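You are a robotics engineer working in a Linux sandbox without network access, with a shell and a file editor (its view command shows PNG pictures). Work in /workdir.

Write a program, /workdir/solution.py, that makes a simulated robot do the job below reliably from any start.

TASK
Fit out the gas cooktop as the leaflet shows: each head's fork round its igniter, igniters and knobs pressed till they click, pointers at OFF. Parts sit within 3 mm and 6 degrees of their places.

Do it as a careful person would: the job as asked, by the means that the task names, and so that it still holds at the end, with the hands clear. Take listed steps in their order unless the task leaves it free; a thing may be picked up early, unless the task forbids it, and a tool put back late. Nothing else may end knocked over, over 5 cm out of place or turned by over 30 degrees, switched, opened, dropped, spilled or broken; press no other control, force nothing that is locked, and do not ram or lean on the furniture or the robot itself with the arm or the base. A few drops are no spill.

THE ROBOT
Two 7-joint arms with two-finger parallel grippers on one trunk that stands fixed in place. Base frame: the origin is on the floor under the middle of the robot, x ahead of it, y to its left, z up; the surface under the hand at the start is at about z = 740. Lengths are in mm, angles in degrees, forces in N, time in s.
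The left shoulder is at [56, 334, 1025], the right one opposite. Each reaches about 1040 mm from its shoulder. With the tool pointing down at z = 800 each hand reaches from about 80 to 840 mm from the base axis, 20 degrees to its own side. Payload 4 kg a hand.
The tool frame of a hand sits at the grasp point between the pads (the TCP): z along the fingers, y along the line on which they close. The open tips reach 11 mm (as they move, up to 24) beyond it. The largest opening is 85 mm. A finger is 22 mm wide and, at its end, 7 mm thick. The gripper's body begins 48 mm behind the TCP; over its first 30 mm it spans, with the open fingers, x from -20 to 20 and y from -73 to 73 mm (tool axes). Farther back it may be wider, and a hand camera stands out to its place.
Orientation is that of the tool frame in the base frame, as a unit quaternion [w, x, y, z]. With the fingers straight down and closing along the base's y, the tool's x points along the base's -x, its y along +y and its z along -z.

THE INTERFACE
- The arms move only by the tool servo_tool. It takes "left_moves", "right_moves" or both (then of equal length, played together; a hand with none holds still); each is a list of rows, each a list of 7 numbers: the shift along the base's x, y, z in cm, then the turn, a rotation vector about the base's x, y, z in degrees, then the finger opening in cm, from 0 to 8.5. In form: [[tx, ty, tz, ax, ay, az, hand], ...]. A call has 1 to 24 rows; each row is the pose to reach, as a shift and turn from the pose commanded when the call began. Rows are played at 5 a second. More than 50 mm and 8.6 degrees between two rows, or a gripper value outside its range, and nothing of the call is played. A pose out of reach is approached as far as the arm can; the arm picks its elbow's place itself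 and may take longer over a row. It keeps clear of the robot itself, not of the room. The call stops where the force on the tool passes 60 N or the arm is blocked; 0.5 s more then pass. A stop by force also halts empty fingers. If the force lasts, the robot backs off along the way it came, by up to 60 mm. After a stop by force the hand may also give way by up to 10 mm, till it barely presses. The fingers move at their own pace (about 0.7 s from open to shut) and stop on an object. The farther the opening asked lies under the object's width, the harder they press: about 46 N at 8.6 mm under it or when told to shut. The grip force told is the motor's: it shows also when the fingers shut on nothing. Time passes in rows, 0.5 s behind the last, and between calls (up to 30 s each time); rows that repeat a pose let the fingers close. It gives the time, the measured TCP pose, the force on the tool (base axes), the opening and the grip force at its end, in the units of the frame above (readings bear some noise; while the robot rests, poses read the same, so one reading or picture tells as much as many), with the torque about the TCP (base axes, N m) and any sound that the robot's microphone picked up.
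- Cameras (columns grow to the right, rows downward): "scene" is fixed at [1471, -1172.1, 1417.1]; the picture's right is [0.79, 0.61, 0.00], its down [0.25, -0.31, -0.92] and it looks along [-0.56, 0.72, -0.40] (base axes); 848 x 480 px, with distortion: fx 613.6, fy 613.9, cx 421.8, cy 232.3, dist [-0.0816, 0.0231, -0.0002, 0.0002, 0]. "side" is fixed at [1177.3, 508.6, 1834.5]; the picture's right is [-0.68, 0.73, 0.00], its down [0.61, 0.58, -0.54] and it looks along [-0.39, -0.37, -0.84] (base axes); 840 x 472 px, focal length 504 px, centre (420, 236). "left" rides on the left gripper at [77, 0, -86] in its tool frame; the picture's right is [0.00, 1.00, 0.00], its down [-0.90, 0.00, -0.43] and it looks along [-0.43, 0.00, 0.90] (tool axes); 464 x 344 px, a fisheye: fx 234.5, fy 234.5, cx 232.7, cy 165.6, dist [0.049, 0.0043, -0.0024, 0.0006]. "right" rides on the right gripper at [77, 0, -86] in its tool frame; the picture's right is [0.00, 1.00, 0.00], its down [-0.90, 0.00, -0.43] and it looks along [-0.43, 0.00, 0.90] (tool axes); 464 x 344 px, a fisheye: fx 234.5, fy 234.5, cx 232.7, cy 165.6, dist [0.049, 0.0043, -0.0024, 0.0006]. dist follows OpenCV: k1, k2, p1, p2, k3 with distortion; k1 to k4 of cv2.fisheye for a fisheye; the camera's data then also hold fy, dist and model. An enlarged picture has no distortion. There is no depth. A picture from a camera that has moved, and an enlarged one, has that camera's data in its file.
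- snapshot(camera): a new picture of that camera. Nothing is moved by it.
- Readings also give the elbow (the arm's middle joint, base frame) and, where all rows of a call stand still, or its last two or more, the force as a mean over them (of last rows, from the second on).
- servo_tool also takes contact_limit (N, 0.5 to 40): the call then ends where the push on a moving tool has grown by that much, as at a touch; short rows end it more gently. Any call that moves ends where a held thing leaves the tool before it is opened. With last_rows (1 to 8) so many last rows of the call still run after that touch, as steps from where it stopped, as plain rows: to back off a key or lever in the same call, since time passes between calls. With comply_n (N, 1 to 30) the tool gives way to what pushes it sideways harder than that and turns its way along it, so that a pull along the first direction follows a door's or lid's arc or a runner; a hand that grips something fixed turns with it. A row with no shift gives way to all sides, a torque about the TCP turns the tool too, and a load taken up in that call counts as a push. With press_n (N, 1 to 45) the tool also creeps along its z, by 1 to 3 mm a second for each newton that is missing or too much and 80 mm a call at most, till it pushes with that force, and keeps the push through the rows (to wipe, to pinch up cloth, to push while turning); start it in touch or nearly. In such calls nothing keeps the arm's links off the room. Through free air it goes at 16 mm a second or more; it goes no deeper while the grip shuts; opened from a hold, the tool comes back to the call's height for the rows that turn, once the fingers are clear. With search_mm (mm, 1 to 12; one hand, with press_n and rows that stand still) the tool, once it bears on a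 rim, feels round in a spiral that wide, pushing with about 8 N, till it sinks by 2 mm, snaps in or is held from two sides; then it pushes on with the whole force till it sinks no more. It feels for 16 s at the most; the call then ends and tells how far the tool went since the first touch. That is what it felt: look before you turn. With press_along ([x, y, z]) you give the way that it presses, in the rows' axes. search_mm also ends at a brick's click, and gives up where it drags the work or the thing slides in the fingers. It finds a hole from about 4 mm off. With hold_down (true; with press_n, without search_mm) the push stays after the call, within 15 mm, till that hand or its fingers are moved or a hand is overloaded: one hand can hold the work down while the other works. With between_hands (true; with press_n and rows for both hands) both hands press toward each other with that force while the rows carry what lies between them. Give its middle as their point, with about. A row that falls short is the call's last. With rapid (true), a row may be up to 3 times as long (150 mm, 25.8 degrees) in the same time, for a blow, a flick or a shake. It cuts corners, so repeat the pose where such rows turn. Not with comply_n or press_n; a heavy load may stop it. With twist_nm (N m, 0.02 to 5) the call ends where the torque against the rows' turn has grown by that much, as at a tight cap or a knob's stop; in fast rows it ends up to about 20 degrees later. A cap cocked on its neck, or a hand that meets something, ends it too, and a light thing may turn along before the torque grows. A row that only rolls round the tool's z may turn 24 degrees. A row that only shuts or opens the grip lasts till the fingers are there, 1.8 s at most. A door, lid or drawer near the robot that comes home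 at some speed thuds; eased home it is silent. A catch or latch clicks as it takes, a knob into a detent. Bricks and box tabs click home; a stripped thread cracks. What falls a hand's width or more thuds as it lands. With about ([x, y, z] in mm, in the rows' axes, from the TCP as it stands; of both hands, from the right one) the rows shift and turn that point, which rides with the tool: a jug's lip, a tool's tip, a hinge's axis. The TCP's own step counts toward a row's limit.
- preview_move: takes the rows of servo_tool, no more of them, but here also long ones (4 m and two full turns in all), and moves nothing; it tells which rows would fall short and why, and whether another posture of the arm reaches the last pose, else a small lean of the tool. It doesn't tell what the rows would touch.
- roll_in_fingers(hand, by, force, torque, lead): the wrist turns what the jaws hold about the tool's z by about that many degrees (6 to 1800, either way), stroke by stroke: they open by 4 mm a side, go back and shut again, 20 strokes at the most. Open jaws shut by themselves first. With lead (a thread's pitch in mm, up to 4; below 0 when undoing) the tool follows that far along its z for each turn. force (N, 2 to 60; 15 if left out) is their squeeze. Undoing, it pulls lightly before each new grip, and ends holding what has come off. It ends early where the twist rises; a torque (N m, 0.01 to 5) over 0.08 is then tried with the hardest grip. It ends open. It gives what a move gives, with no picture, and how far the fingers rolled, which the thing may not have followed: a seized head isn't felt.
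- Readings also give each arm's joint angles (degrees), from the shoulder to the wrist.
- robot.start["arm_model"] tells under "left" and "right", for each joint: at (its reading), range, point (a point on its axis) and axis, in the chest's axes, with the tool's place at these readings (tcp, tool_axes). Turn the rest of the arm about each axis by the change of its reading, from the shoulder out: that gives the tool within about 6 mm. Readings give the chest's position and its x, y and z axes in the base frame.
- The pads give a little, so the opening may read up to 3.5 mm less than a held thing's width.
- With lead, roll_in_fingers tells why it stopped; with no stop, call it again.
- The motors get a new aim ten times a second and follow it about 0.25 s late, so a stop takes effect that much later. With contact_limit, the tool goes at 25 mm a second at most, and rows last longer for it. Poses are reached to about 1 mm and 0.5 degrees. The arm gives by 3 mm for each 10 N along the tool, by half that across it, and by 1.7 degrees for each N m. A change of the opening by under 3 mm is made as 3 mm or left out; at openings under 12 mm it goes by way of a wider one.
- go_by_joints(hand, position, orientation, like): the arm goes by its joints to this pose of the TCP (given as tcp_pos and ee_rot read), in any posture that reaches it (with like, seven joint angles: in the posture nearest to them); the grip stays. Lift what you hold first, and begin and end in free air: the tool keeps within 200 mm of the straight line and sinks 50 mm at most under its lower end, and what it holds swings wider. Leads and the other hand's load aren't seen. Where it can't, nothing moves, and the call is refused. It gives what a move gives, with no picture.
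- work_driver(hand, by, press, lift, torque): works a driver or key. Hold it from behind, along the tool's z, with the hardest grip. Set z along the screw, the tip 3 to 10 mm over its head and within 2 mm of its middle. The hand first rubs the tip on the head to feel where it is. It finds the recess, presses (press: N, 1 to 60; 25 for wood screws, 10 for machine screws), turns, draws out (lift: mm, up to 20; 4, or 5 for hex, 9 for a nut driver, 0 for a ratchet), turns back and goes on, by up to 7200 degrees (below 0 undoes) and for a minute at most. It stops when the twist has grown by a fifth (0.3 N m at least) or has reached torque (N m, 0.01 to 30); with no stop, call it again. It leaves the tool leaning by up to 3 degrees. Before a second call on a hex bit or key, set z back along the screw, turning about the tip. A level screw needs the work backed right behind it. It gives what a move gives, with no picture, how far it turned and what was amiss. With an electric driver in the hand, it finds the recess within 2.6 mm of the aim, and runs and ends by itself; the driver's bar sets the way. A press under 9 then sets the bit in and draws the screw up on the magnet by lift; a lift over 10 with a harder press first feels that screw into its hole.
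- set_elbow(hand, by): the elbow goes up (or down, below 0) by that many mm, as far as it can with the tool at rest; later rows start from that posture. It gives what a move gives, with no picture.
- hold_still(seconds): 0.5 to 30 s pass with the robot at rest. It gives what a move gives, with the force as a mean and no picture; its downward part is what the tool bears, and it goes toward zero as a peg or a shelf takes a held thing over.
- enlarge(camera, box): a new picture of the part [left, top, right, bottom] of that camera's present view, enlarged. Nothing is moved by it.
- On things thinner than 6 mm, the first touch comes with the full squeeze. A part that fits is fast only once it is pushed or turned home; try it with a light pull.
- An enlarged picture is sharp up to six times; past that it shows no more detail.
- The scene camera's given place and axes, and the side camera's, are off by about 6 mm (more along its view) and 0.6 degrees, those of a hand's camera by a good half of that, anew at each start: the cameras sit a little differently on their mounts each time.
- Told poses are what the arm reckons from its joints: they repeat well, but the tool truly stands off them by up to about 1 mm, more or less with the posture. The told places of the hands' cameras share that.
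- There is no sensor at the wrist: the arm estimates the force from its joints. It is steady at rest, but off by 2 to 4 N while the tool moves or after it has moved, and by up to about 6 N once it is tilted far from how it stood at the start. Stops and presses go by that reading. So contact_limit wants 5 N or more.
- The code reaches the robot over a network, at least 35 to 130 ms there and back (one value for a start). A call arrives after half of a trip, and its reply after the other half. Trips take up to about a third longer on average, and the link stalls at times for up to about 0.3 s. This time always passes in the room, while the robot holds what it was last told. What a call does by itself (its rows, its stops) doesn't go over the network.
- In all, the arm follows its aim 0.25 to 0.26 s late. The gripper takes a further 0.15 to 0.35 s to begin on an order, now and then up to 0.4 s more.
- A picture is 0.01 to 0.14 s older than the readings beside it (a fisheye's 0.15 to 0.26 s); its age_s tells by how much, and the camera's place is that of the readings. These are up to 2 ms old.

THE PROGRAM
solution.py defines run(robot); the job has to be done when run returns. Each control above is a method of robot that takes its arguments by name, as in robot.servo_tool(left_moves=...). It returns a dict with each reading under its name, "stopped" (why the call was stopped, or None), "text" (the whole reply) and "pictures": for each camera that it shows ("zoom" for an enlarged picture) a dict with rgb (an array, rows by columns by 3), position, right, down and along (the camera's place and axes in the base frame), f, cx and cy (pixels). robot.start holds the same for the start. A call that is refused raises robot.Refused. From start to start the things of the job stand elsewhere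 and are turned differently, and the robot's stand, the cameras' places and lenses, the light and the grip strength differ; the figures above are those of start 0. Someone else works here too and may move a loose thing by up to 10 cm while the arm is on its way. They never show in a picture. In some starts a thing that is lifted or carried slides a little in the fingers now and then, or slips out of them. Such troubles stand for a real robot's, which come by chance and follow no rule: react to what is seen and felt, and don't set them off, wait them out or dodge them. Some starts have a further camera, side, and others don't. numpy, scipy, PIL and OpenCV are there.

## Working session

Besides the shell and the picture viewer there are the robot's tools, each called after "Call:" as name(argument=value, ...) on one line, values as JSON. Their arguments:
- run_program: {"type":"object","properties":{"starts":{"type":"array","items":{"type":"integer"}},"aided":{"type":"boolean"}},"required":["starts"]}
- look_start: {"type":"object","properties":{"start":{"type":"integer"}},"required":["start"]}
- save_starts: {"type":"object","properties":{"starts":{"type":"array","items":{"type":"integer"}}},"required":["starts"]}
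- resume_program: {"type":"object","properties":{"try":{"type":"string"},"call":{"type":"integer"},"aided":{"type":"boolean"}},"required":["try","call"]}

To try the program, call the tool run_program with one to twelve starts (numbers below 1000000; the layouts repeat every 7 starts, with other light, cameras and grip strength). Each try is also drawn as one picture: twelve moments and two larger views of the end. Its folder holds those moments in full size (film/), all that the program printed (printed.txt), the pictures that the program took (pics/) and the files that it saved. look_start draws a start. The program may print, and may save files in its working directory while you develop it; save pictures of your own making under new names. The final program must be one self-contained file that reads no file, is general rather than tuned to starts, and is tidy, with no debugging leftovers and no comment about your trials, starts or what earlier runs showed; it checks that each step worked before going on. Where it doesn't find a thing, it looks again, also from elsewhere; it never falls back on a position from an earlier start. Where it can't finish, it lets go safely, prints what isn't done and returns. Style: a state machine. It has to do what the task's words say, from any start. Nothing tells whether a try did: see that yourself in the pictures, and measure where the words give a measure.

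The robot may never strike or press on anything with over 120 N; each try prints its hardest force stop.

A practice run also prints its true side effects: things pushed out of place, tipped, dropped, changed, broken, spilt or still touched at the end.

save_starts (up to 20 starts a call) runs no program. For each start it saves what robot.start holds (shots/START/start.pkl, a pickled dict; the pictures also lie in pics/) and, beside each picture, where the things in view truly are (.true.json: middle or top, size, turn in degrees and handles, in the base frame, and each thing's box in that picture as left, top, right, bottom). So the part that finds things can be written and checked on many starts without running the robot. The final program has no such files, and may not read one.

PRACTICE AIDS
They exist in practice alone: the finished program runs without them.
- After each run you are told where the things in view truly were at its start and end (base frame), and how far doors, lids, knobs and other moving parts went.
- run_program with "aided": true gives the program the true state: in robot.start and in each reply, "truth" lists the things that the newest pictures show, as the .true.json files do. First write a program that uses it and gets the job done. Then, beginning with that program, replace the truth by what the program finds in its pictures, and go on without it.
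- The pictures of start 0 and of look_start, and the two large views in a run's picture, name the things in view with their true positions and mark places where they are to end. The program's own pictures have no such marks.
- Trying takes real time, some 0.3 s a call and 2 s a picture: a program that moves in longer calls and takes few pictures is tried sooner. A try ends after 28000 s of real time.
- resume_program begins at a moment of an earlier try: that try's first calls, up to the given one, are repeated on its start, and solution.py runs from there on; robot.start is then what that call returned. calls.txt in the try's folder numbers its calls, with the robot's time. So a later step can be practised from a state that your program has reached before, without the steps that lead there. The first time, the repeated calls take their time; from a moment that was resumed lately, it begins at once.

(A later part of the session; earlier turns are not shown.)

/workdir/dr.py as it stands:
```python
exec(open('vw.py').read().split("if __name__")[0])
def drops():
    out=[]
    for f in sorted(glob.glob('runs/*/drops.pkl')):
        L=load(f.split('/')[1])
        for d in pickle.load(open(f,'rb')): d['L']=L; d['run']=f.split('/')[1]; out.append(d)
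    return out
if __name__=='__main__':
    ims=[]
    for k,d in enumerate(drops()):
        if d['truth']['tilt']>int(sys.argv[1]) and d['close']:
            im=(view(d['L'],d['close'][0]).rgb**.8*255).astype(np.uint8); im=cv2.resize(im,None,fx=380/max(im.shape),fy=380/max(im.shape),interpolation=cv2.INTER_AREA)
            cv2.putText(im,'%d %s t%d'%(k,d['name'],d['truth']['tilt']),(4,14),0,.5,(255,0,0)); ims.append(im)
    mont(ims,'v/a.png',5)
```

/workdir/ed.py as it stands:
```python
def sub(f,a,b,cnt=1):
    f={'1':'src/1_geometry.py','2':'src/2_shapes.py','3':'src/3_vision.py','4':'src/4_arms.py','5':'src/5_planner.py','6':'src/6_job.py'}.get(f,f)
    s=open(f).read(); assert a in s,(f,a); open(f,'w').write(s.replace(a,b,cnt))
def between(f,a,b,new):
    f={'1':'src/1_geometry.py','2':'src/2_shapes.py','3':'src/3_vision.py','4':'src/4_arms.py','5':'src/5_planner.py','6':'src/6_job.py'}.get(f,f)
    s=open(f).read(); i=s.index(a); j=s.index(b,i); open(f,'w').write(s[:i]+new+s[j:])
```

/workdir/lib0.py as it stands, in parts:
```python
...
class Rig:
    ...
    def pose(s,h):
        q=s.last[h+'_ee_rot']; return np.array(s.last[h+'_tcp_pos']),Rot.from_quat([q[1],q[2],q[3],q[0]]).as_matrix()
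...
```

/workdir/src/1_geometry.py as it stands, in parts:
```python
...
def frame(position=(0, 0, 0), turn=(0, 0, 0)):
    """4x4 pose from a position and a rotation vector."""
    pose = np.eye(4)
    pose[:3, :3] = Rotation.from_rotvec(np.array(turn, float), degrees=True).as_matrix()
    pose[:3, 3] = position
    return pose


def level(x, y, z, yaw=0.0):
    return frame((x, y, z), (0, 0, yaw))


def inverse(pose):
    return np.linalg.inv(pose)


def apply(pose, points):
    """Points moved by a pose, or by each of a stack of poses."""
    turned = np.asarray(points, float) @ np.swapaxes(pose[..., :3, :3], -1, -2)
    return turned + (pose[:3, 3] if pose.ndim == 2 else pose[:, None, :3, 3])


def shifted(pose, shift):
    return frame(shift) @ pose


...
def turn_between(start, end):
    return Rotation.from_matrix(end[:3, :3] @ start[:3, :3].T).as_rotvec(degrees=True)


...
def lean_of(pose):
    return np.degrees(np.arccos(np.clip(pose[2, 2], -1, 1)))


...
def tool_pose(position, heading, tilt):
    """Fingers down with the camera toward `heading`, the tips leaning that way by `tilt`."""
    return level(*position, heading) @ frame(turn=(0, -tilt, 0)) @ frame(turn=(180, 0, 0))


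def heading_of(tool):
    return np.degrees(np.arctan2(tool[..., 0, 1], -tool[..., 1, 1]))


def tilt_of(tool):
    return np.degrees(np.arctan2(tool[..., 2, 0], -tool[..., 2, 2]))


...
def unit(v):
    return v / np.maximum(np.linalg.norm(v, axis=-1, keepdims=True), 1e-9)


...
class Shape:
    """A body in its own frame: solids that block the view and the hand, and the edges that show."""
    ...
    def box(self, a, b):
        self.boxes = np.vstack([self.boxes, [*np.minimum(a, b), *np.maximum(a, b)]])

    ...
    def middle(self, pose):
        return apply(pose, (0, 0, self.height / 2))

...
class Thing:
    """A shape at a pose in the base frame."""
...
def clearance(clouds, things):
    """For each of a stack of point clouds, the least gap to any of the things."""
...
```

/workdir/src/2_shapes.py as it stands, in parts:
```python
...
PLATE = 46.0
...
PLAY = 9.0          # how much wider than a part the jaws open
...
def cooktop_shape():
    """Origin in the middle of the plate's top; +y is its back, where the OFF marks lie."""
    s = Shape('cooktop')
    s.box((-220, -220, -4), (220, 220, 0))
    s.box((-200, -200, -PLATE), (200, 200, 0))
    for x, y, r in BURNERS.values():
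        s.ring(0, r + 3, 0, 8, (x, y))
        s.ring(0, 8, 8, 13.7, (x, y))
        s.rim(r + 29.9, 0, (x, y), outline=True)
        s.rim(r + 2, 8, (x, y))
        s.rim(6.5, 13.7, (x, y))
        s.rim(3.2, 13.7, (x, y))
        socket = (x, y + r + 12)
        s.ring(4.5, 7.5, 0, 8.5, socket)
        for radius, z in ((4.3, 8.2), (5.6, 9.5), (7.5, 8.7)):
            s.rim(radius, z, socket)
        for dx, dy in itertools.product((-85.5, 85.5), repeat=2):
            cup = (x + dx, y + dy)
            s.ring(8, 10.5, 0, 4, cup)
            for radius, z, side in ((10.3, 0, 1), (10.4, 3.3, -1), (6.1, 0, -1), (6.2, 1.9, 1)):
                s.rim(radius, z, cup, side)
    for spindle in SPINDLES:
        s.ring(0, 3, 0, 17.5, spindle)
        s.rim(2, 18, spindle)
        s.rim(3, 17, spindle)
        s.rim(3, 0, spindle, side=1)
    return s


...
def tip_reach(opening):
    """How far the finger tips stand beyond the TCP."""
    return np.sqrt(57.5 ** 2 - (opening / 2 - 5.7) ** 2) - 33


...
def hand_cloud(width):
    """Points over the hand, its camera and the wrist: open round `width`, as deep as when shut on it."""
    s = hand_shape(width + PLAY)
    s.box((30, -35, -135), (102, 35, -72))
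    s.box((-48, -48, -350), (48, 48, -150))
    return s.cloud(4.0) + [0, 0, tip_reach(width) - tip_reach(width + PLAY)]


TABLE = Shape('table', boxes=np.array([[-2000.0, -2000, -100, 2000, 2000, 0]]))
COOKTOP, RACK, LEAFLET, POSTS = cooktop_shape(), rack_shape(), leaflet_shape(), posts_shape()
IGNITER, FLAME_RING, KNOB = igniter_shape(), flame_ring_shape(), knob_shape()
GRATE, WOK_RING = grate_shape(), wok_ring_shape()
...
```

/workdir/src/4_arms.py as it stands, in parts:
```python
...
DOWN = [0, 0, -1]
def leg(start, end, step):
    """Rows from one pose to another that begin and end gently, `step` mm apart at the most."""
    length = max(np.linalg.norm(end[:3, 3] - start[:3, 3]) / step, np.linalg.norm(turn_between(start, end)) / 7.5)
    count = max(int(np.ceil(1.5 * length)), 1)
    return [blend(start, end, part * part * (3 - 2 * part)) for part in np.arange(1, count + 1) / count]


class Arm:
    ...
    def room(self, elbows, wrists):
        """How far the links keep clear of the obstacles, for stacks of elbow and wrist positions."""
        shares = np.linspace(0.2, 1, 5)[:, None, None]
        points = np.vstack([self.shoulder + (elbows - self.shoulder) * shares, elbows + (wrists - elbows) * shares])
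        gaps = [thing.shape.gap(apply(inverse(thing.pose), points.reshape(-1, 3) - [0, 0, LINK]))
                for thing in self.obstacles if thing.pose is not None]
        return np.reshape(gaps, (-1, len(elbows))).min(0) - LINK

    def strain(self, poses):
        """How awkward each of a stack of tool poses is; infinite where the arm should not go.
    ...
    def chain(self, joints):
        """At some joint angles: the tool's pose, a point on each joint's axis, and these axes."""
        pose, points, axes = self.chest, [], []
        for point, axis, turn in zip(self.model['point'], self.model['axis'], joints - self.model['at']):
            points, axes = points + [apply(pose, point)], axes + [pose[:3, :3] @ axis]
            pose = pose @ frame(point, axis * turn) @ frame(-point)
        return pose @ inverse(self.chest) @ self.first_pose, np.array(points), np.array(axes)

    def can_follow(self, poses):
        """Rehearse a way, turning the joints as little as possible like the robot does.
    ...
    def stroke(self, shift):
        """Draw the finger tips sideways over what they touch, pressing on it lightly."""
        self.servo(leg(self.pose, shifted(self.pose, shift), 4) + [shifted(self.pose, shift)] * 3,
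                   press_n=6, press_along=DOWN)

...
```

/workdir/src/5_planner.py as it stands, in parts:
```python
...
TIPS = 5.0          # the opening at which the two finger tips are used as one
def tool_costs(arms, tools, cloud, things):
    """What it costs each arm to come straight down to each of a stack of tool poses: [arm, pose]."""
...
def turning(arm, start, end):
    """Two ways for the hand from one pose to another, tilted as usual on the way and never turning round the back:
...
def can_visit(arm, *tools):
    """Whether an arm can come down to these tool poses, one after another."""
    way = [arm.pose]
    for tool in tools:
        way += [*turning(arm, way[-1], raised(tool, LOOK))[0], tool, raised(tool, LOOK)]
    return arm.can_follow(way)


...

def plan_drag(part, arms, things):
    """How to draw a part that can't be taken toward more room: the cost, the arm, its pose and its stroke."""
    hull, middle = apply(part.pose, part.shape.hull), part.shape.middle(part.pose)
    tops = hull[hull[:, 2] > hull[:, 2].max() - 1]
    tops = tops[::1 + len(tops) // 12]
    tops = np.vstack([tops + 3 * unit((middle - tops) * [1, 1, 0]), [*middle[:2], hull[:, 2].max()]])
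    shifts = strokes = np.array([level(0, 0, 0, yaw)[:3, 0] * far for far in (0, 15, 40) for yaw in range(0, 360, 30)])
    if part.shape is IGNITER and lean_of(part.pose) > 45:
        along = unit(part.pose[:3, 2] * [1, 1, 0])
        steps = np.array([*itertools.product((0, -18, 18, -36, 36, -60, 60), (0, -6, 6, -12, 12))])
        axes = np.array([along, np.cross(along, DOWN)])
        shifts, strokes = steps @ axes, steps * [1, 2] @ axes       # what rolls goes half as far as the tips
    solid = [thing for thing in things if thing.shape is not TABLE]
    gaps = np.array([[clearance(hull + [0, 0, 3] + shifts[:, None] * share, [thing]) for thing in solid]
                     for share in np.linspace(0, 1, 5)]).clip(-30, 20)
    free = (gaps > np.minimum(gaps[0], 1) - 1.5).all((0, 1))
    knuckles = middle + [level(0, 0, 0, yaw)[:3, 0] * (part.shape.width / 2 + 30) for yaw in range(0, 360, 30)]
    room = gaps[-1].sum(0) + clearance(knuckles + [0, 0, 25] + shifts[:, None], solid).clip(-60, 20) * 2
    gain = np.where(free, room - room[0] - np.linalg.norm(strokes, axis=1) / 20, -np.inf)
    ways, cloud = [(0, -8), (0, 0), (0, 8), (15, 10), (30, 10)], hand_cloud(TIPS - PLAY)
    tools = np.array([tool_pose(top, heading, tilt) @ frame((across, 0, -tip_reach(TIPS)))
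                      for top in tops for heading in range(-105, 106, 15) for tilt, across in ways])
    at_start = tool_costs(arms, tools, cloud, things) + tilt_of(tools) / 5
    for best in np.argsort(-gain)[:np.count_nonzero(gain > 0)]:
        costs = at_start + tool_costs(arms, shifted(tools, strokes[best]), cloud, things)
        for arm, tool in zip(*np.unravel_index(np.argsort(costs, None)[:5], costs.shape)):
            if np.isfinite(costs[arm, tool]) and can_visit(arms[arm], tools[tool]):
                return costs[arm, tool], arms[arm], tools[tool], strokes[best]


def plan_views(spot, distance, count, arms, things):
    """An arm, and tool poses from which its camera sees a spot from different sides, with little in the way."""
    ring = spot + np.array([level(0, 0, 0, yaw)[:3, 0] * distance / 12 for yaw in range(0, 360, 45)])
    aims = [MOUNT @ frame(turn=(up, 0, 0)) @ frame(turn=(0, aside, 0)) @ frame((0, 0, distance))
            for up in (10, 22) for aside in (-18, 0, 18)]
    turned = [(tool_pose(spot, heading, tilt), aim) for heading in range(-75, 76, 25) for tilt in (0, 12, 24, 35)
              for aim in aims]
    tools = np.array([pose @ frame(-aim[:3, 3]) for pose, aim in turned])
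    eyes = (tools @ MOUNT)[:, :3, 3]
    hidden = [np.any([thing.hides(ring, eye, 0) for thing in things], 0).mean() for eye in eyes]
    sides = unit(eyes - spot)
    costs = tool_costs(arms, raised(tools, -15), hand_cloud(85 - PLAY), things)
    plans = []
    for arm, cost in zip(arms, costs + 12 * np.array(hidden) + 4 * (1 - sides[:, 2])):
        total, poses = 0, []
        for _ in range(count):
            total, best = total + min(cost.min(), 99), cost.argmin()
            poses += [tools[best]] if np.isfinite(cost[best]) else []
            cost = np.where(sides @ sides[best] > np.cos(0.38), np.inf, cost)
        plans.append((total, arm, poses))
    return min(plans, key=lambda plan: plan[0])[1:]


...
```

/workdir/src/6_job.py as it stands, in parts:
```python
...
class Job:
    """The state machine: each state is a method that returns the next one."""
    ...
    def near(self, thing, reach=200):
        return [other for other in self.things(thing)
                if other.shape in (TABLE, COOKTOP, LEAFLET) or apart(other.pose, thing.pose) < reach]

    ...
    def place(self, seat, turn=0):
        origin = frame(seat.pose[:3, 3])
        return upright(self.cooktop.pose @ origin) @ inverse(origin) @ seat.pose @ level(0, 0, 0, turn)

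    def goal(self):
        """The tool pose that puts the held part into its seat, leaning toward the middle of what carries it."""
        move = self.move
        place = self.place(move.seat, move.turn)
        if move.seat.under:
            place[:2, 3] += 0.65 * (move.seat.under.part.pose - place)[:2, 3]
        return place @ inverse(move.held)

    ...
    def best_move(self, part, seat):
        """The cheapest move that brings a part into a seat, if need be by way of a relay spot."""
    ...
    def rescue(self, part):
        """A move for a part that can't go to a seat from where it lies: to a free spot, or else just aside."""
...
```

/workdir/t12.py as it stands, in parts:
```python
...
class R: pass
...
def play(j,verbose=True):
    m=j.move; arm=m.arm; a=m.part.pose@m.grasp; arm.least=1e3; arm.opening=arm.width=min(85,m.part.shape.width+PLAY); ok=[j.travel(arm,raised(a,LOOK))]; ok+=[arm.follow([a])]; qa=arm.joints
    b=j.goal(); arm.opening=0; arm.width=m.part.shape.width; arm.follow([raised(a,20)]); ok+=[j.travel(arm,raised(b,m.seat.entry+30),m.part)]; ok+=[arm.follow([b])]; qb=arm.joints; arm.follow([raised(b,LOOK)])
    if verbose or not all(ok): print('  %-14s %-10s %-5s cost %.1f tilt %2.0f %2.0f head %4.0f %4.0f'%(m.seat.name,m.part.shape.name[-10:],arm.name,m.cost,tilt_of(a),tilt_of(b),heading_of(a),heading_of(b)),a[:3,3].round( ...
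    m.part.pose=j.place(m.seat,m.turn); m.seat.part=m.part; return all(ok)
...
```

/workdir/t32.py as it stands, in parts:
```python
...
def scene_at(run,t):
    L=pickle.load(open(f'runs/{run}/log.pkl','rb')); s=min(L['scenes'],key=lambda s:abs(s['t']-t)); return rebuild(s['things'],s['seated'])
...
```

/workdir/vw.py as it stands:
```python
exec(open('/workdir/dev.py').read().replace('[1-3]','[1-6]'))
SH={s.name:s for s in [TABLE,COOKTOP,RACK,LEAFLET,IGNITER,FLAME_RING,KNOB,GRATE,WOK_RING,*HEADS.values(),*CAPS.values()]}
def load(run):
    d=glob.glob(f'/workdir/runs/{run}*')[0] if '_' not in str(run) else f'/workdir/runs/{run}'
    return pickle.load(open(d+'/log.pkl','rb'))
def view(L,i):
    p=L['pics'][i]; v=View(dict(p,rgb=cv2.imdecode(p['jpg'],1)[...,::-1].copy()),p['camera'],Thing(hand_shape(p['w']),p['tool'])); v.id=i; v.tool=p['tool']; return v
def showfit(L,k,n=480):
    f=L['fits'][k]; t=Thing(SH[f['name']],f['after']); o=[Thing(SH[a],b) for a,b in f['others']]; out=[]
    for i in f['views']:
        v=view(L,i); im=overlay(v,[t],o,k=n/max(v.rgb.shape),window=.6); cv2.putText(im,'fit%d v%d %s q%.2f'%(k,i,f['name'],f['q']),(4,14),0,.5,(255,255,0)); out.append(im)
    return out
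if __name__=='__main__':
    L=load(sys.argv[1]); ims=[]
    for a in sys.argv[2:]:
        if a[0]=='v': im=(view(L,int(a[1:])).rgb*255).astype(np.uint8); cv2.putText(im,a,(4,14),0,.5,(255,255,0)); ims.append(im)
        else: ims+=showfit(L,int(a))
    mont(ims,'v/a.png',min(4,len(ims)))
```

```bash
cd /workdir && cat > t36.py <<'E'
import sys; sys.argv=['x']
from t32 import *
import re
def mk(start):
    r=R(); r.start=pickle.load(open(f'shots/0/start.pkl','rb')); j=Job(r); j.leaflet.pose=level(408,5,740,87); return j
j=mk(0); arm=j.arms[0]
for q,pos,h,t in (([23,20,9,118,-5,43,-11],(398.9,277.7,914.9),-75,35),([19,33,8,88,-7,50,9],(560.4,390.9,903.4),-50,35)):
    arm.joints=np.array(q,float); arm.pose=arm.chain(arm.joints)[0]; goal=tool_pose(pos,h,t); print(arm.pose[:3,3].round(),'strain',arm.strain(goal[None]),arm.can_follow([goal]))
    for way in turning(arm,arm.pose,goal):
        q=arm.joints
        for a,b in zip(way,way[1:]):
            for row in leg(a,b,45):
                tool,pts,ax=arm.chain(q); S=np.c_[np.cross(ax,tool[:3,3]-pts)/1000,ax]; e=np.r_[(row-tool)[:3,3]/1000,np.radians(turn_between(tool,row))]
                q=q+np.degrees(S@np.linalg.solve(S.T@S+1e-4*np.eye(6),e)); print('   ',q.round(),pts[3].round(),arm.room(pts[[3]],pts[[5]]).round()) if len(way)==2 else 0
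        print(q.round(),arm.chain(q)[1][3].round())
E
python3 t36.py; grep -E "^ *4(49|50|51|52)" runs/019_start36/calls.txt | cut -c1-300
```

```text
[397. 230. 878.] strain [1.94] True
    [ 23.  20.   9. 118.  -5.  43. -10.] [ 195.  278. 1420.] [77.]
    [ 22.  19.   8. 119.  -5.  41.  -7.] [ 194.  280. 1421.] [77.]
    [ 20.  18.   7. 121.  -6.  40.  -3.] [ 190.  284. 1422.] [76.]
    [ 17.  17.   5. 122.  -7.  37.   3.] [ 184.  291. 1425.] [75.]
    [ 13.  15.   3. 124.  -9.  35.  12.] [ 177.  299. 1428.] [73.]
    [  8.  14.   0. 126. -12.  33.  22.] [ 169.  309. 1431.] [71.]
    [  2.  13.  -3. 127. -17.  31.  36.] [ 161.  320. 1433.] [69.]
    [ -5.  12.  -7. 129. -23.  30.  51.] [ 154.  331. 1435.] [66.]
    [-12.  12. -11. 130. -30.  31.  67.] [ 149.  343. 1436.] [64.]
    [-19.  13. -13. 130. -35.  33.  82.] [ 146.  354. 1436.] [59.]
    [-25.  14. -15. 130. -39.  35.  94.] [ 146.  365. 1435.] [51.]
    [-29.  15. -17. 129. -41.  38. 105.] [ 148.  376. 1434.] [43.]
    [-32.  17. -18. 128. -42.  41. 113.] [ 152.  387. 1431.] [35.]
    [-35.  18. -18. 127. -42.  43. 119.] [ 157.  398. 1429.] [29.]
    [-36.  19. -19. 126. -41.  45. 123.] [ 161.  407. 1426.] [23.]
    [-37.  20. -19. 126. -41.  46. 125.] [ 165.  414. 1423.] [20.]
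    [-38.  20. -19. 125. -41.  47. 126.] [ 167.  419. 1422.] [17.]
[-38.  20. -19. 125. -41.  47. 126.] [ 168.  421. 1421.]
[-50.  23. -36. 125. -34.  42. 118.] [ 157.  456. 1414.]
[593. 191. 911.] strain [1.19] False
    [18. 32.  7. 90. -7. 48. 11.] [ 279.  260. 1377.] [83.]
    [14. 30.  5. 94. -9. 44. 18.] [ 276.  267. 1380.] [82.]
    [  7.  28.   1.  99. -11.  39.  28.] [ 268.  285. 1388.] [78.]
    [ -4.  27.  -5. 103. -16.  34.  43.] [ 258.  313. 1396.] [72.]
    [-18.  27. -13. 106. -22.  31.  60.] [ 247.  349. 1401.] [65.]
    [-31.  29. -21. 107. -28.  32.  77.] [ 237.  392. 1401.] [53.]
    [-40.  32. -26. 107. -30.  34.  88.] [ 228.  438. 1395.] [31.]
    [-45.  34. -28. 105. -30.  36.  95.] [ 222.  475. 1385.] [11.]
    [-47.  35. -29. 105. -30.  37.  97.] [ 219.  499. 1376.] [-2.]
[-47.  35. -29. 105. -30.  37.  97.] [ 218.  507. 1372.]
[-48.  35. -31. 105. -27.  37.  95.] [ 215.  514. 1370.]
449 1166.7 s servo_tool
450 1166.8 s enlarge
451 1171.6 s servo_tool
452 1173.6 s servo_tool
```

```bash
cd /workdir && cat > t37.py <<'E'
import sys; sys.argv=['x']
from t32 import *
import re
r=R(); r.start=pickle.load(open(f'shots/0/start.pkl','rb')); j=Job(r)
num=lambda s:np.array(s.split(),float)
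out=[]
for f in sorted(glob.glob('runs/019*/log.txt')):
    last={}
    for l in open(f):
        m=re.match(r'\s+#(\d+) \S+ ([lr]) n(\d+) +\[([^\]]*)\] h(\S+) t(\S+) .* q \[([^\]]*)\] el \[([^\]]*)\]',l)
        if not m: continue
        c,a,n=int(m[1]),m[2],int(m[3]); q=num(m[7]); arm=j.arms[a=='r']
        if a in last and n>9 and c-last[a][0]<=3 and 'stopped' not in l:
            q0=last[a][1]; A=arm.chain(q0)[0]; B=arm.chain(q)[0]
            for step in (48,35):
                rows=leg(A,B,step)
                if len(rows)+3==n:
                    p=q0; Q=[p]
                    for row in rows+[B]*3:
                        tool,pts,ax=arm.chain(p); S=np.c_[np.cross(ax,tool[:3,3]-pts)/1000,ax]; e=np.r_[(row-tool)[:3,3]/1000,np.radians(turn_between(tool,row))]
                        p=p+np.degrees(S@np.linalg.solve(S.T@S+1e-4*np.eye(6),e)); Q.append(p)
                    out.append((np.linalg.norm(arm.chain(p)[1][3]-arm.chain(q)[1][3]),a,q0,q,p,f[9:16],c,np.array(Q))); break
        last[a]=(c,q)
d=np.array([o[0] for o in out]); print(len(d),np.percentile(d,[50,75,90,95,99]).round(1))
pickle.dump(out,open('v/ik.pkl','wb'))
for o in sorted(out,key=lambda o:-o[0])[:22]: print('%.0f'%o[0],o[1],o[2].astype(int),o[3].astype(int),(o[3]-o[4]).round().astype(int),o[6])
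E
python3 t37.py
```

```text
437 [ 1.5  2.4  3.7  4.5 28.8]
59 r [  65   44   32   84  -12   63 -108] [-22  19 -12  83   2  69  10] [-25   0 -35  -1  13  -1 -11] 536
49 l [ 23  20   9 118  -5  43 -11] [-53  24 -40 125 -31  41 116] [-15   4 -20   0  10  -5 -10] 451
36 r [ 31  55  27  44 -16  61 -14] [-19  74 -30  39  -2  53  65] [ -5   2 -18   0  21  -1  -8] 735
36 r [ 25  24  18 115 -10  43  24] [-46  30 -31 131 -21  26 113] [ -9   2 -12   0  12  -3 -12] 582
29 r [-32  60 -52 108  -7 -23  58] [ 17  53  14  55 -14  63  10] [ -5  -1 -12   0  11  -2  -6] 606
29 l [25 33  1 92 -3 45  9] [-24  34 -30 114   6  30  59] [ -6   2  -9   0  11   0 -10] 821
26 r [ 38  37  22  89 -14  45  -9] [-36  42 -38 111  -2  17  61] [ -4   2  -7   0  17  -1 -16] 452
24 l [ 41  64  26  50  -6  38 -31] [ -8  71 -38  41  12  48  46] [ -3   2 -11   0  14   0  -6] 272
24 l [ 14  69  29  45 -12  38 -27] [-31  77 -35  33   8  50  50] [ -3   2 -14   0  16   0  -6] 923
15 l [-54  38 -41 104 -16  35  84] [ 0 33 -4 74  2 73 21] [ 4  0  6  0 -4  0  3] 74
12 l [-31  77 -35  33   8  50  50] [ -4  70   4  34   2  41 -10] [ 2  0  7  0 -8  0  3] 925
11 r [ 52  58  32  45 -22  79 -65] [-29  39 -31 113   5   8  34] [ -2   1  -3   0  15   0 -15] 168
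10 r [  3  71 -16  36 -11  48  50] [ 46  68  36  47 -18  41 -28] [ 1  1  4  0 -6  0  3] 283
8 l [ 42  57  28  57 -15  48 -22] [ -4  63 -19  50 -13  45  56] [-1  0 -3  0  4  0 -2] 373
6 l [ 30   0  21 116   2  52 -10] [ 16  38  18  89 -14  55   7] [-1  0 -2  0  2  0 -1] 667
5 r [  5  59 -17  52   0  50  38] [ 45  58  19  52  -3  51 -36] [ 1  0  2  0 -3  0  1] 494
5 r [ 18  55   3  50   0  67 -18] [ 59  54  48 112  -2 -24 -43] [-1 -1 -1  0 -2  0  2] 134
5 l [-5 44  3 57 -9 69 35] [ 17  46  13  76 -11  60  -2] [ 1  0  2  0 -1  0  1] 710
5 r [ 72  34 -35  73  46  74 -82] [-11  18   4  83  -4  69  16] [ 2  0  3  0 -1  0  1] 587
5 l [ 29   7  13 115  -8  35  14] [ 21  42  21  73 -16  68   2] [ 1  0  2  0 -1  0  1] 114
5 l [ 41  51  15  48 -14  73  18] [ 12  19  35  84 -16  71  26] [ 2  0  3  0 -1  0  1] 1190
5 l [ 58  28  23 106 -14  49 -29] [ 31  30   1 103  -1  47  45] [-1  0 -2  0  1  0 -1] 641
```

```bash
cd /workdir && python3 - <<'E'
import pickle,numpy as np
out=pickle.load(open('v/ik.pkl','rb'))
S=np.array([np.abs(np.diff(o[7],axis=0)).max() for o in out]); d=np.array([o[0] for o in out])
for lo,hi in ((0,6),(6,8),(8,10),(10,12),(12,13),(13,14),(14,15),(15,16),(16,18),(18,40)):
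    m=(S>=lo)&(S<hi); print(lo,hi,m.sum(),np.sort(d[m])[-6:].round())
for o in sorted(out,key=lambda o:-np.abs(np.diff(o[7],axis=0)).max())[:16]: print('%.0f'%o[0],np.abs(np.diff(o[7],axis=0)).max(0).round(),o[7].min(0).round(),o[7].max(0).round())
E
```

```text
0 6 226 [4. 4. 4. 4. 4. 5.]
6 8 114 [4. 4. 4. 4. 5. 5.]
8 10 44 [4. 4. 4. 5. 5. 6.]
10 12 33 [4. 4. 4. 5. 5. 8.]
12 13 6 [ 3.  4.  4.  5. 12. 15.]
13 14 6 [10. 24. 24. 29. 36. 59.]
14 15 2 [1. 2.]
15 16 4 [11. 26. 36. 49.]
16 18 1 [1.]
18 40 1 [29.]
29 [16.  6. 22.  8.  9. 15. 12.] [-32.  39. -52.  55. -36. -23.  16.] [ 22.  60.  26. 108.  -7.  65.  58.]
1 [16.  4. 12. 11.  6. 11. 12.] [-26.  31. -27.  44. -16.  -4. -69.] [ 52.  58.  26. 119.  12.  79.  19.]
49 [ 7.  1.  4.  2.  6.  3. 16.] [-38.  12. -20. 118. -41.  30. -11.] [ 23.  20.   9. 130.  -5.  46. 126.]
11 [15.  4. 12.  9.  3.  9. 14.] [-27.  32. -28.  45. -22.   8. -65.] [ 53.  58.  32. 114. -10.  79.  49.]
26 [14.  3. 11.  5.  3.  6. 15.] [-32.  31. -31.  89. -23.  17.  -9.] [ 38.  40.  22. 112. -14.  45.  77.]
36 [10.  2.  6.  3.  5.  3. 15.] [-37.  20. -19. 115. -34.  27.  24.] [ 25.  28.  18. 132. -10.  43. 125.]
2 [12.  6. 14.  6.  5.  9. 13.] [-40.  42. -49.  64. -38.   4.  22.] [ 21.  60.  18. 101. -15.  66.  97.]
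1 [ 8.  7. 14.  6.  4.  9. 12.] [ -7.  61. -62.  51. -34.   4.  54.] [ 24.  82.  -7.  74. -24.  42. 105.]
59 [ 7.  4.  1.  3.  2.  3. 14.] [   3.   16.   23.   84.  -12.   54. -108.] [ 65.  44.  32. 102.   0.  70.  21.]
24 [ 9.  3. 10.  6.  1.  7. 14.] [-28.  63. -22.  33. -12.  26. -27.] [14. 75. 29. 56. -8. 50. 56.]
29 [10.  1.  5.  6.  1.  4. 14.] [-18.  29. -21.  92.  -6.  30.   9.] [ 25.  33.   1. 114.  -3.  45.  69.]
24 [ 9.  3. 10.  5.  1.  6. 13.] [ -5.  58. -27.  41.  -6.  25. -31.] [41. 69. 26. 61. -2. 48. 52.]
36 [ 8.  4.  7.  6.  2.  6. 13.] [-14.  52. -12.  39. -24.  39. -14.] [ 31.  72.  27.  61. -16.  61.  73.]
10 [ 8.  3.  9.  6.  0.  6. 13.] [  3.  61. -16.  36. -12.  27. -31.] [ 45.  71.  32.  57. -11.  48.  50.]
4 [ 8.  8. 13.  5.  6. 10.  9.] [-14.  58. -69.  62. -21. -10.  48.] [ 19.  87. -14.  85.  -4.  34.  86.]
4 [10.  3. 10.  4.  0.  6. 13.] [  6.  48. -20.  56.  -8.  24. -41.] [58. 59. 35. 72. -5. 44. 39.]
```

```bash
cd /workdir && grep -E "fit[0-9]+ igniter" runs/019_start35/log.txt | sed -n 12,40p | cut -c1-120 | awk '{print $1,$4}' | tr '\n' ' '; python3 vw.py 019_start35 87 v83 v84; grep -A1 -E "^APPROACH.*lean (8|9|1[0-9][0-9])" -A6 runs/019*/log.txt | grep " fit" | awk '{print $1,$2,$3,$4,$5,$6}' | cut -c10-80 | tr '\n' ';' | sed 's/log.txt-//g'
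```

```text
fit57 q0.98 fit59 q0.63 fit61 q0.88 fit62 q0.82 fit63 q0.83 fit64 q0.82 fit65 q0.89 fit66 q0.80 fit67 q0.83 fit68 q0.91 fit69 q0.90 fit70 q0.96 fit71 q0.90 fit72 q1.00 fit73 q0.97 fit75 q0.95 fit76 q0.93 fit77 q0.94 fit78 q0.98 fit79 q0.97 fit81 q0.95 fit82 q0.93 fit83 q0.93 fit84 q0.95 fit87 q0.46 fit90 q0.46 fit93 q0.46 fit96 q0.46 fit99 q0.47 start33/ fit122 igniter v[144] q0.92 [696.1;start33/ fit138 igniter v[166] q0.94 [732.1;start35/ fit59 igniter v[48] q0.63 [487.1;start35/ fit61 igniter v[54] q0.88 [488.2;start35/ fit66 igniter v[59] q0.80 [;start35/ fit87 igniter v[85] q0.46 [738.;start35/ fit90 igniter v[91] q0.46 [738.3;start35/ fit93 igniter v[103] q0.46 [738.2;start35/ fit96 igniter v[112] q0.46 [738.;start35/ fit99 igniter v[118] q0.47 [738.2;start35/ fit102 igniter v[127] q0.44 [738.3;start35/ fit105 igniter v[133] q0.40 [738.2;start35/ fit108 igniter v[139] q0.47 [738.1;start35/ fit111 igniter v[148] q0.46 [738.2;start35/ fit114 igniter v[157] q0.51 [738.2;start35/ fit117 igniter v[166] q0.48 [738.2;start35/ fit219 knob v[322] q0.81 [732.;start35/ fit224 knob v[327] q0.84 [;start36/ fit102 igniter v[144] q0.89 [742.9;start36/ fit121 medium head v[174] q0.41;start37/ fit123 igniter v[179] q0.87 [745.2;start38/ fit62 igniter v[42] q0.96 [599.8;start38/ fit166 flame ring v[252] q0.25;start38/ fit179 flame ring v[294] q0.60;start38/ fit212 small cap v[346] q0.68;start38/ fit271 grate v[439] q0.91 [;start39/ fit81 igniter v[68] q0.90 [738.4;start40/ fit158 knob v[170] q0.94 [;start40/ fit159 knob v[171] q0.96 [;start40/ fit160 knob v[172] q0.93 [;start40/ fit161 knob v[178] q0.89 [718.9;start40/ fit162 knob v[179] q0.90 [719.1;start40/ fit163 knob v[185] q0.92 [718.9;start40/ fit164 knob v[186] q0.93 [719.;start40/ fit165 knob v[192] q0.80 [719.9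;start40/ fit166 knob v[193] q0.78 [720.1;start40/ fit167 knob v[194] q0.79 [720.;start40/ fit168 knob v[195] q0.79 [720.1;
```

View /workdir/v/a.png

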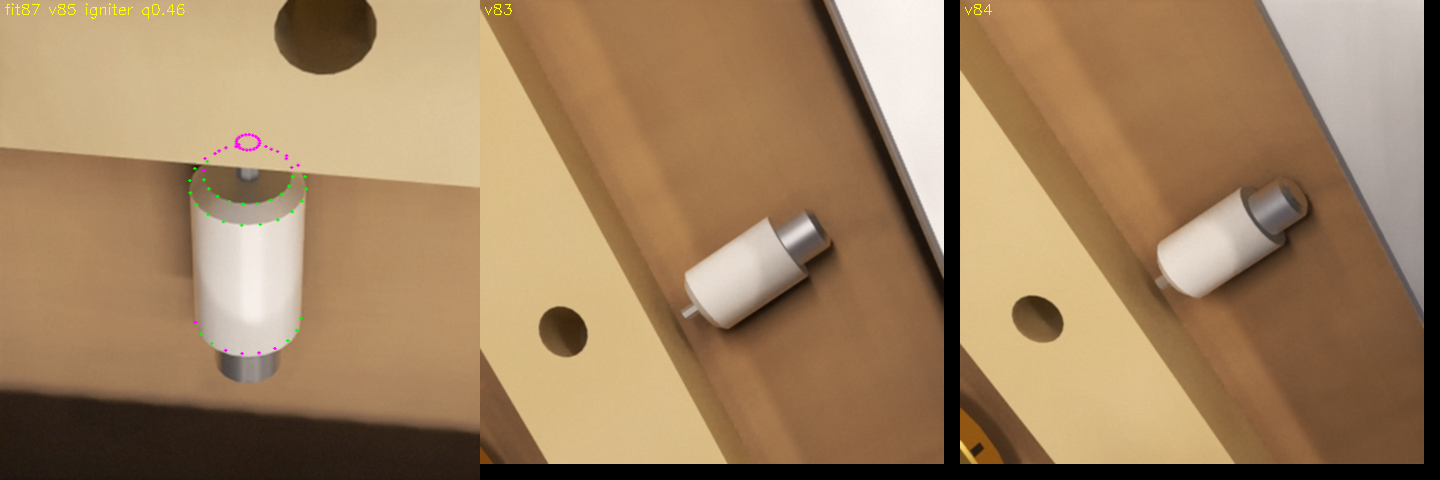

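```bash
cd /workdir && cat > t38.py <<'E'
import sys,os
A=sys.argv[1:]; sys.argv=['x']
from t32 import *
def solve(j,part,steps=8):
    print(part.shape.name,part.shape.middle(part.pose).round(),'axis',part.pose[:3,2].round(2),'near',[(t.shape.name,t.pose[:2,3].round().tolist()) for t in j.near(part,110) if t.shape not in(TABLE,LEAFLET)])
    for n in range(steps):
        t0=time.time(); m=min([j.best_move(part,s) for s in j.seats if s.shape is part.shape and not s.part],key=lambda m:m.cost)
        if not np.isfinite(m.cost): m=j.rescue(part)
        if not m: print('   STUCK'); return False
        j.move=m; a=part.pose@m.grasp
        if m.seat:
            b=j.place(m.seat,m.turn); print('   %s %s cost %.1f pick h%.0f t%.0f -> h%.0f t%.0f lean %.0f at'%(m.seat.name,m.arm.name,m.cost,heading_of(a),tilt_of(a),heading_of(b@m.grasp),tilt_of(b@m.grasp),lean_of(b)),b[:3,3].round(),'%.0fs'%(time.time()-t0),flush=True)
            if m.seat.name!='relay': return True
            play(j,False); m.seat.part=None
            if lean_of(b)<75: return True
        else:
            print('   drag',m.arm.name,'cost %.1f h%.0f t%.0f'%(m.cost,heading_of(a),tilt_of(a)),m.stroke.round(),'%.0fs'%(time.time()-t0),flush=True); ax=unit(part.pose[:3,2]*[1,1,0]); al=ax*(ax@m.stroke); part.pose=shifted(part.pose,al+(m.stroke-al)/2 if part.shape is IGNITER else m.stroke)
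CASES={'B':('019_start35',464,(738,224)),'C':('019_start35',1542,(686,229)),'F':('019_start37',657,(667,227)),'H':('019_start38',547,(776,325)),'I':('019_start40',940,(720,226))}
def scene(c):
    run,t,xy=CASES[c]; j=scene_at(run,t); j.rack.pose=level(740,275,740)
    return j,min([p for p in j.parts if p.pose is not None],key=lambda p:np.linalg.norm(p.pose[:2,3]-xy))
if __name__=='__main__':
    for c in A: print(c,end=' '); solve(*scene(c))
E
sed -i 's|np.linalg.norm(turn_between(start, end)) / 7.5)|np.linalg.norm(turn_between(start, end)) / 5)|' src/4_arms.py; python3 t38.py B C F H I; awk '/DRAG t=1542/,/^HUNT/' runs/019_start35/log.txt | sed -e 's/ q \[.*\] el \[[^]]*\]//' -e "s/'press_along': \[0, 0, -1\]//" | tr -s ' ' | cut -c1-230
```

```text
B igniter [736. 240. 746.] axis [-0.11  0.99  0.03] near [('cooktop', [656.0, -14.0]), ('rack', [740.0, 275.0])]
   relay left cost 5.7 pick h96 t-18 -> h-62 t70 lean 0 at [717. -71. 785.] 3s
C flame ring [677. 224. 746.] axis [-0.   -0.01  1.  ] near [('cooktop', [657.0, -14.0]), ('rack', [740.0, 275.0]), ('igniter', [738.0, 223.0]), ('medium cap', [632.0, 285.0])]
   drag left cost 0.0 h-15 t0 [15.  0.  0.] 2s
   STUCK
F igniter [674. 212. 746.] axis [ 0.47 -0.88  0.07] near [('cooktop', [666.0, -10.0]), ('rack', [740.0, 275.0]), ('igniter', [741.0, 275.0]), ('medium cap', [629.0, 281.0])]
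   STUCK
H igniter [790. 316. 745.] axis [ 0.84 -0.54  0.01] near [('cooktop', [677.0, -7.0]), ('rack', [740.0, 275.0]), ('knob', [806.0, 337.0])]
   STUCK
I knob [710. 236. 758.] axis [-0.73  0.68  0.02] near [('cooktop', [689.0, -12.0]), ('rack', [740.0, 275.0])]
   drag left cost 0.6 h-15 t-0 [40.  0.  0.] 10s
   drag left cost 3.0 h-15 t15 [40.  0.  0.] 12s
   relay left cost 13.0 pick h-43 t59 -> h59 t-30 lean 0 at [635. 319. 738.] 2s
DRAG t=1542 real=2254 drag [20. 35. 0.] / flame ring / left lean 1 cost 0.0
 #613 1551.0 l n9 [697.8 248.9 818.7] h0 t0 err [1.1 0.5 0.6] 0.4 F [-1.2, 1.4, -0.4] w 4.5 0.0 
 #614 1552.6 l n5 [696.1 248.7 794.4] h0 t0 err [-0.6 0.3 0.3] 0.3 F [0.1, 0.6, 1.4] w 4.5 0.1 
 #615 1554.0 l n4 [697.1 247.7 784. ] h-0 t0 err [ 0.4 -0.7 -1.1] 0.3 F [-0.7, 0.6, -0.6] w 4.5 0.1 
 #616 1556.1 l n7 {'contact_limit': 6} [697.4 248.6 778.1] h-0 t0 err [0.7 0.2 6. ] 0.3 F [-1.3, 1.5, -0.1] w 4.5 0.1 stopped in row 7 (left hand): the force on the tool changed by as much as was asked; the commanded pose now lies
 #617 1560.5 l n19 {'press_n': 6, } [707.8 257.1 773.7] h-1 t2 err [ -9.6 -26.1 -4.4] 2.4 F [-18.4, -22.6, 6.1] w 6.5 4.1 
 #618 1562.7 l n8 [708.4 257.3 774.3] h-1 t3 err [ 0.6 0.2 -11.4] 0.1 F [-9.8, -23.3, -9.6] w 6.5 4.3 
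 #619 1564.5 l n6 [717.4 283.1 854.3] h-0 t0 err [ 9. 25.8 10. ] 2.5 F [-0.4, 0.9, -0.2] w 4.5 0.2 
 FORGET flame ring [697. 258. 739. 0. 1.]
HUNT t=1564 real=2270
```

```bash
cd /workdir && cat > p.py <<'E'
from ed import *
between('5','def plan_drag','def plan_views','''def ways_out(part, things):
    """Strokes of the finger tips that would bring a part toward more room, the best first."""
    hull, middle = apply(part.pose, part.shape.hull) + [0, 0, 3], part.shape.middle(part.pose)
    shifts = strokes = np.array([level(0, 0, 0, yaw)[:3, 0] * far
                                 for far in (0, 15, 35, 60, 100, 140, 180) for yaw in range(0, 360, 15)])
    if part.shape is IGNITER and lean_of(part.pose) > 45:
        along = unit(part.pose[:3, 2] * [1, 1, 0])
        steps = np.array([*itertools.product((0, -12, 12, -24, 24, -40, 40, -70, 70), (0, -6, 6, -12, 12))])
        axes = np.array([along, np.cross(along, DOWN)])
        shifts, strokes = steps @ axes, steps * [1, 2] @ axes       # what rolls goes half as far as the tips
    solid = [thing for thing in things if thing.shape is not TABLE]
    cooktop = next(thing for thing in solid if thing.shape is COOKTOP)
    below = hull[:, 2].max() < cooktop.pose[2, 3]
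    walls = [Thing(BODY, thing.pose) if thing is cooktop and below else thing for thing in solid]
    gaps = np.array([[clearance(hull + shifts[:, None] * share, [wall]) for wall in walls]
                     for share in np.linspace(0, 1, 8)])
    free = (gaps > np.minimum(gaps[0], 0) - 3).all((0, 1))
    if not below:
        free &= np.abs(apply(inverse(cooktop.pose), middle + shifts)).max(1) < 205
    knuckles = middle + [level(0, 0, 25, yaw)[:3] @ (part.shape.width / 2 + 30, 0, 0, 1) for yaw in range(0, 360, 30)]
    room = sum(clearance(cloud + shifts[:, None], [thing]).clip(-60, 20)
               for cloud in (hull, knuckles) for thing in solid)
    gain = room - room[0] - np.linalg.norm(strokes, axis=1) / 10 - np.maximum(middle[0] + shifts[:, 0] - 770, 0) / 3
    gain = np.where(free, gain - gain[0], 0)
    return [stroke * min(1, 60 / np.linalg.norm(stroke)) for stroke in strokes[np.argsort(-gain)[:(gain > 0).sum()]]]


def plan_drag(part, arms, things):
    """How to draw a part that can't be taken toward more room: the cost, the arm, its pose and its stroke."""
    hull, middle = apply(part.pose, part.shape.hull), part.shape.middle(part.pose)
    tops = hull[hull[:, 2] > hull[:, 2].max() - 2.5]
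    tops = tops[::1 + len(tops) // 12]
    tops = np.vstack([tops + 3 * unit((middle - tops) * [1, 1, 0]), [*middle[:2], hull[:, 2].max()]])
    ways, cloud = [(0, -8), (0, 0), (0, 8), (15, 10), (30, 10)], hand_cloud(TIPS - PLAY)
    tools = np.array([tool_pose(top, heading, tilt) @ frame((across, 0, -tip_reach(TIPS)))
                      for top in tops for heading in range(-105, 106, 15) for tilt, across in ways])
    at_start = tool_costs(arms, tools, cloud, things) + tilt_of(tools) / 5
    for stroke in ways_out(part, things)[:20]:
        costs = at_start + tool_costs(arms, shifted(tools, stroke), cloud, things)
        for arm, tool in zip(*np.unravel_index(np.argsort(costs, None)[:5], costs.shape)):
            if np.isfinite(costs[arm, tool]) and can_visit(arms[arm], tools[tool]):
                return costs[arm, tool], arms[arm], tools[tool], stroke


''')
sub('2','''    s.box((-200, -200, -PLATE), (200, 200, 0))
''','''    s.box(*BODY.bounds)
''')
sub('2','''TABLE = Shape('table', boxes=np.array([[-2000.0, -2000, -100, 2000, 2000, 0]]))
''','''TABLE = Shape('table', boxes=np.array([[-2000.0, -2000, -100, 2000, 2000, 0]]))
BODY = Shape('cooktop body', boxes=np.array([[-200, -200, -PLATE, 200, 200, 0]]))
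''')
E
python3 p.py;  python3 t38.py C F H I; python3 t24.py 34
```

```text
C flame ring [677. 224. 746.] axis [-0.   -0.01  1.  ] near [('cooktop', [657.0, -14.0]), ('rack', [740.0, 275.0]), ('igniter', [738.0, 223.0]), ('medium cap', [632.0, 285.0])]
   drag left cost 0.6 h-45 t0 [14.  4.  0.] 2s
   STUCK
F igniter [674. 212. 746.] axis [ 0.47 -0.88  0.07] near [('cooktop', [666.0, -10.0]), ('rack', [740.0, 275.0]), ('igniter', [741.0, 275.0]), ('medium cap', [629.0, 281.0])]
   drag left cost 7.4 h-90 t-0 [-11.  21.   0.] 4s
   relay left cost 9.1 pick h-62 t24 -> h-90 t20 lean 90 at [655. 156. 792.] 10s
   relay left cost 3.9 pick h-90 t-20 -> h-60 t70 lean 0 at [ 737. -130.  786.] 2s
H igniter [790. 316. 745.] axis [ 0.84 -0.54  0.01] near [('cooktop', [677.0, -7.0]), ('rack', [740.0, 275.0]), ('knob', [806.0, 337.0])]
   STUCK
I knob [710. 236. 758.] axis [-0.73  0.68  0.02] near [('cooktop', [689.0, -12.0]), ('rack', [740.0, 275.0])]
   drag left cost 0.0 h-15 t-0 [-58.  16.   0.] 11s
   relay left cost 6.0 pick h-43 t39 -> h-61 t-25 lean 25 at [638. 314. 746.] 3s
34 igniter [741. 207. 747.] axis [-0.89 -0.45  0.  ]
   drag left cost 9.6 h-90 t-0 [11. 32.  0.] 2s
   drag left cost 1.3 h-30 t-0 [ 5. 16.  0.] 2s
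   STUCK
```

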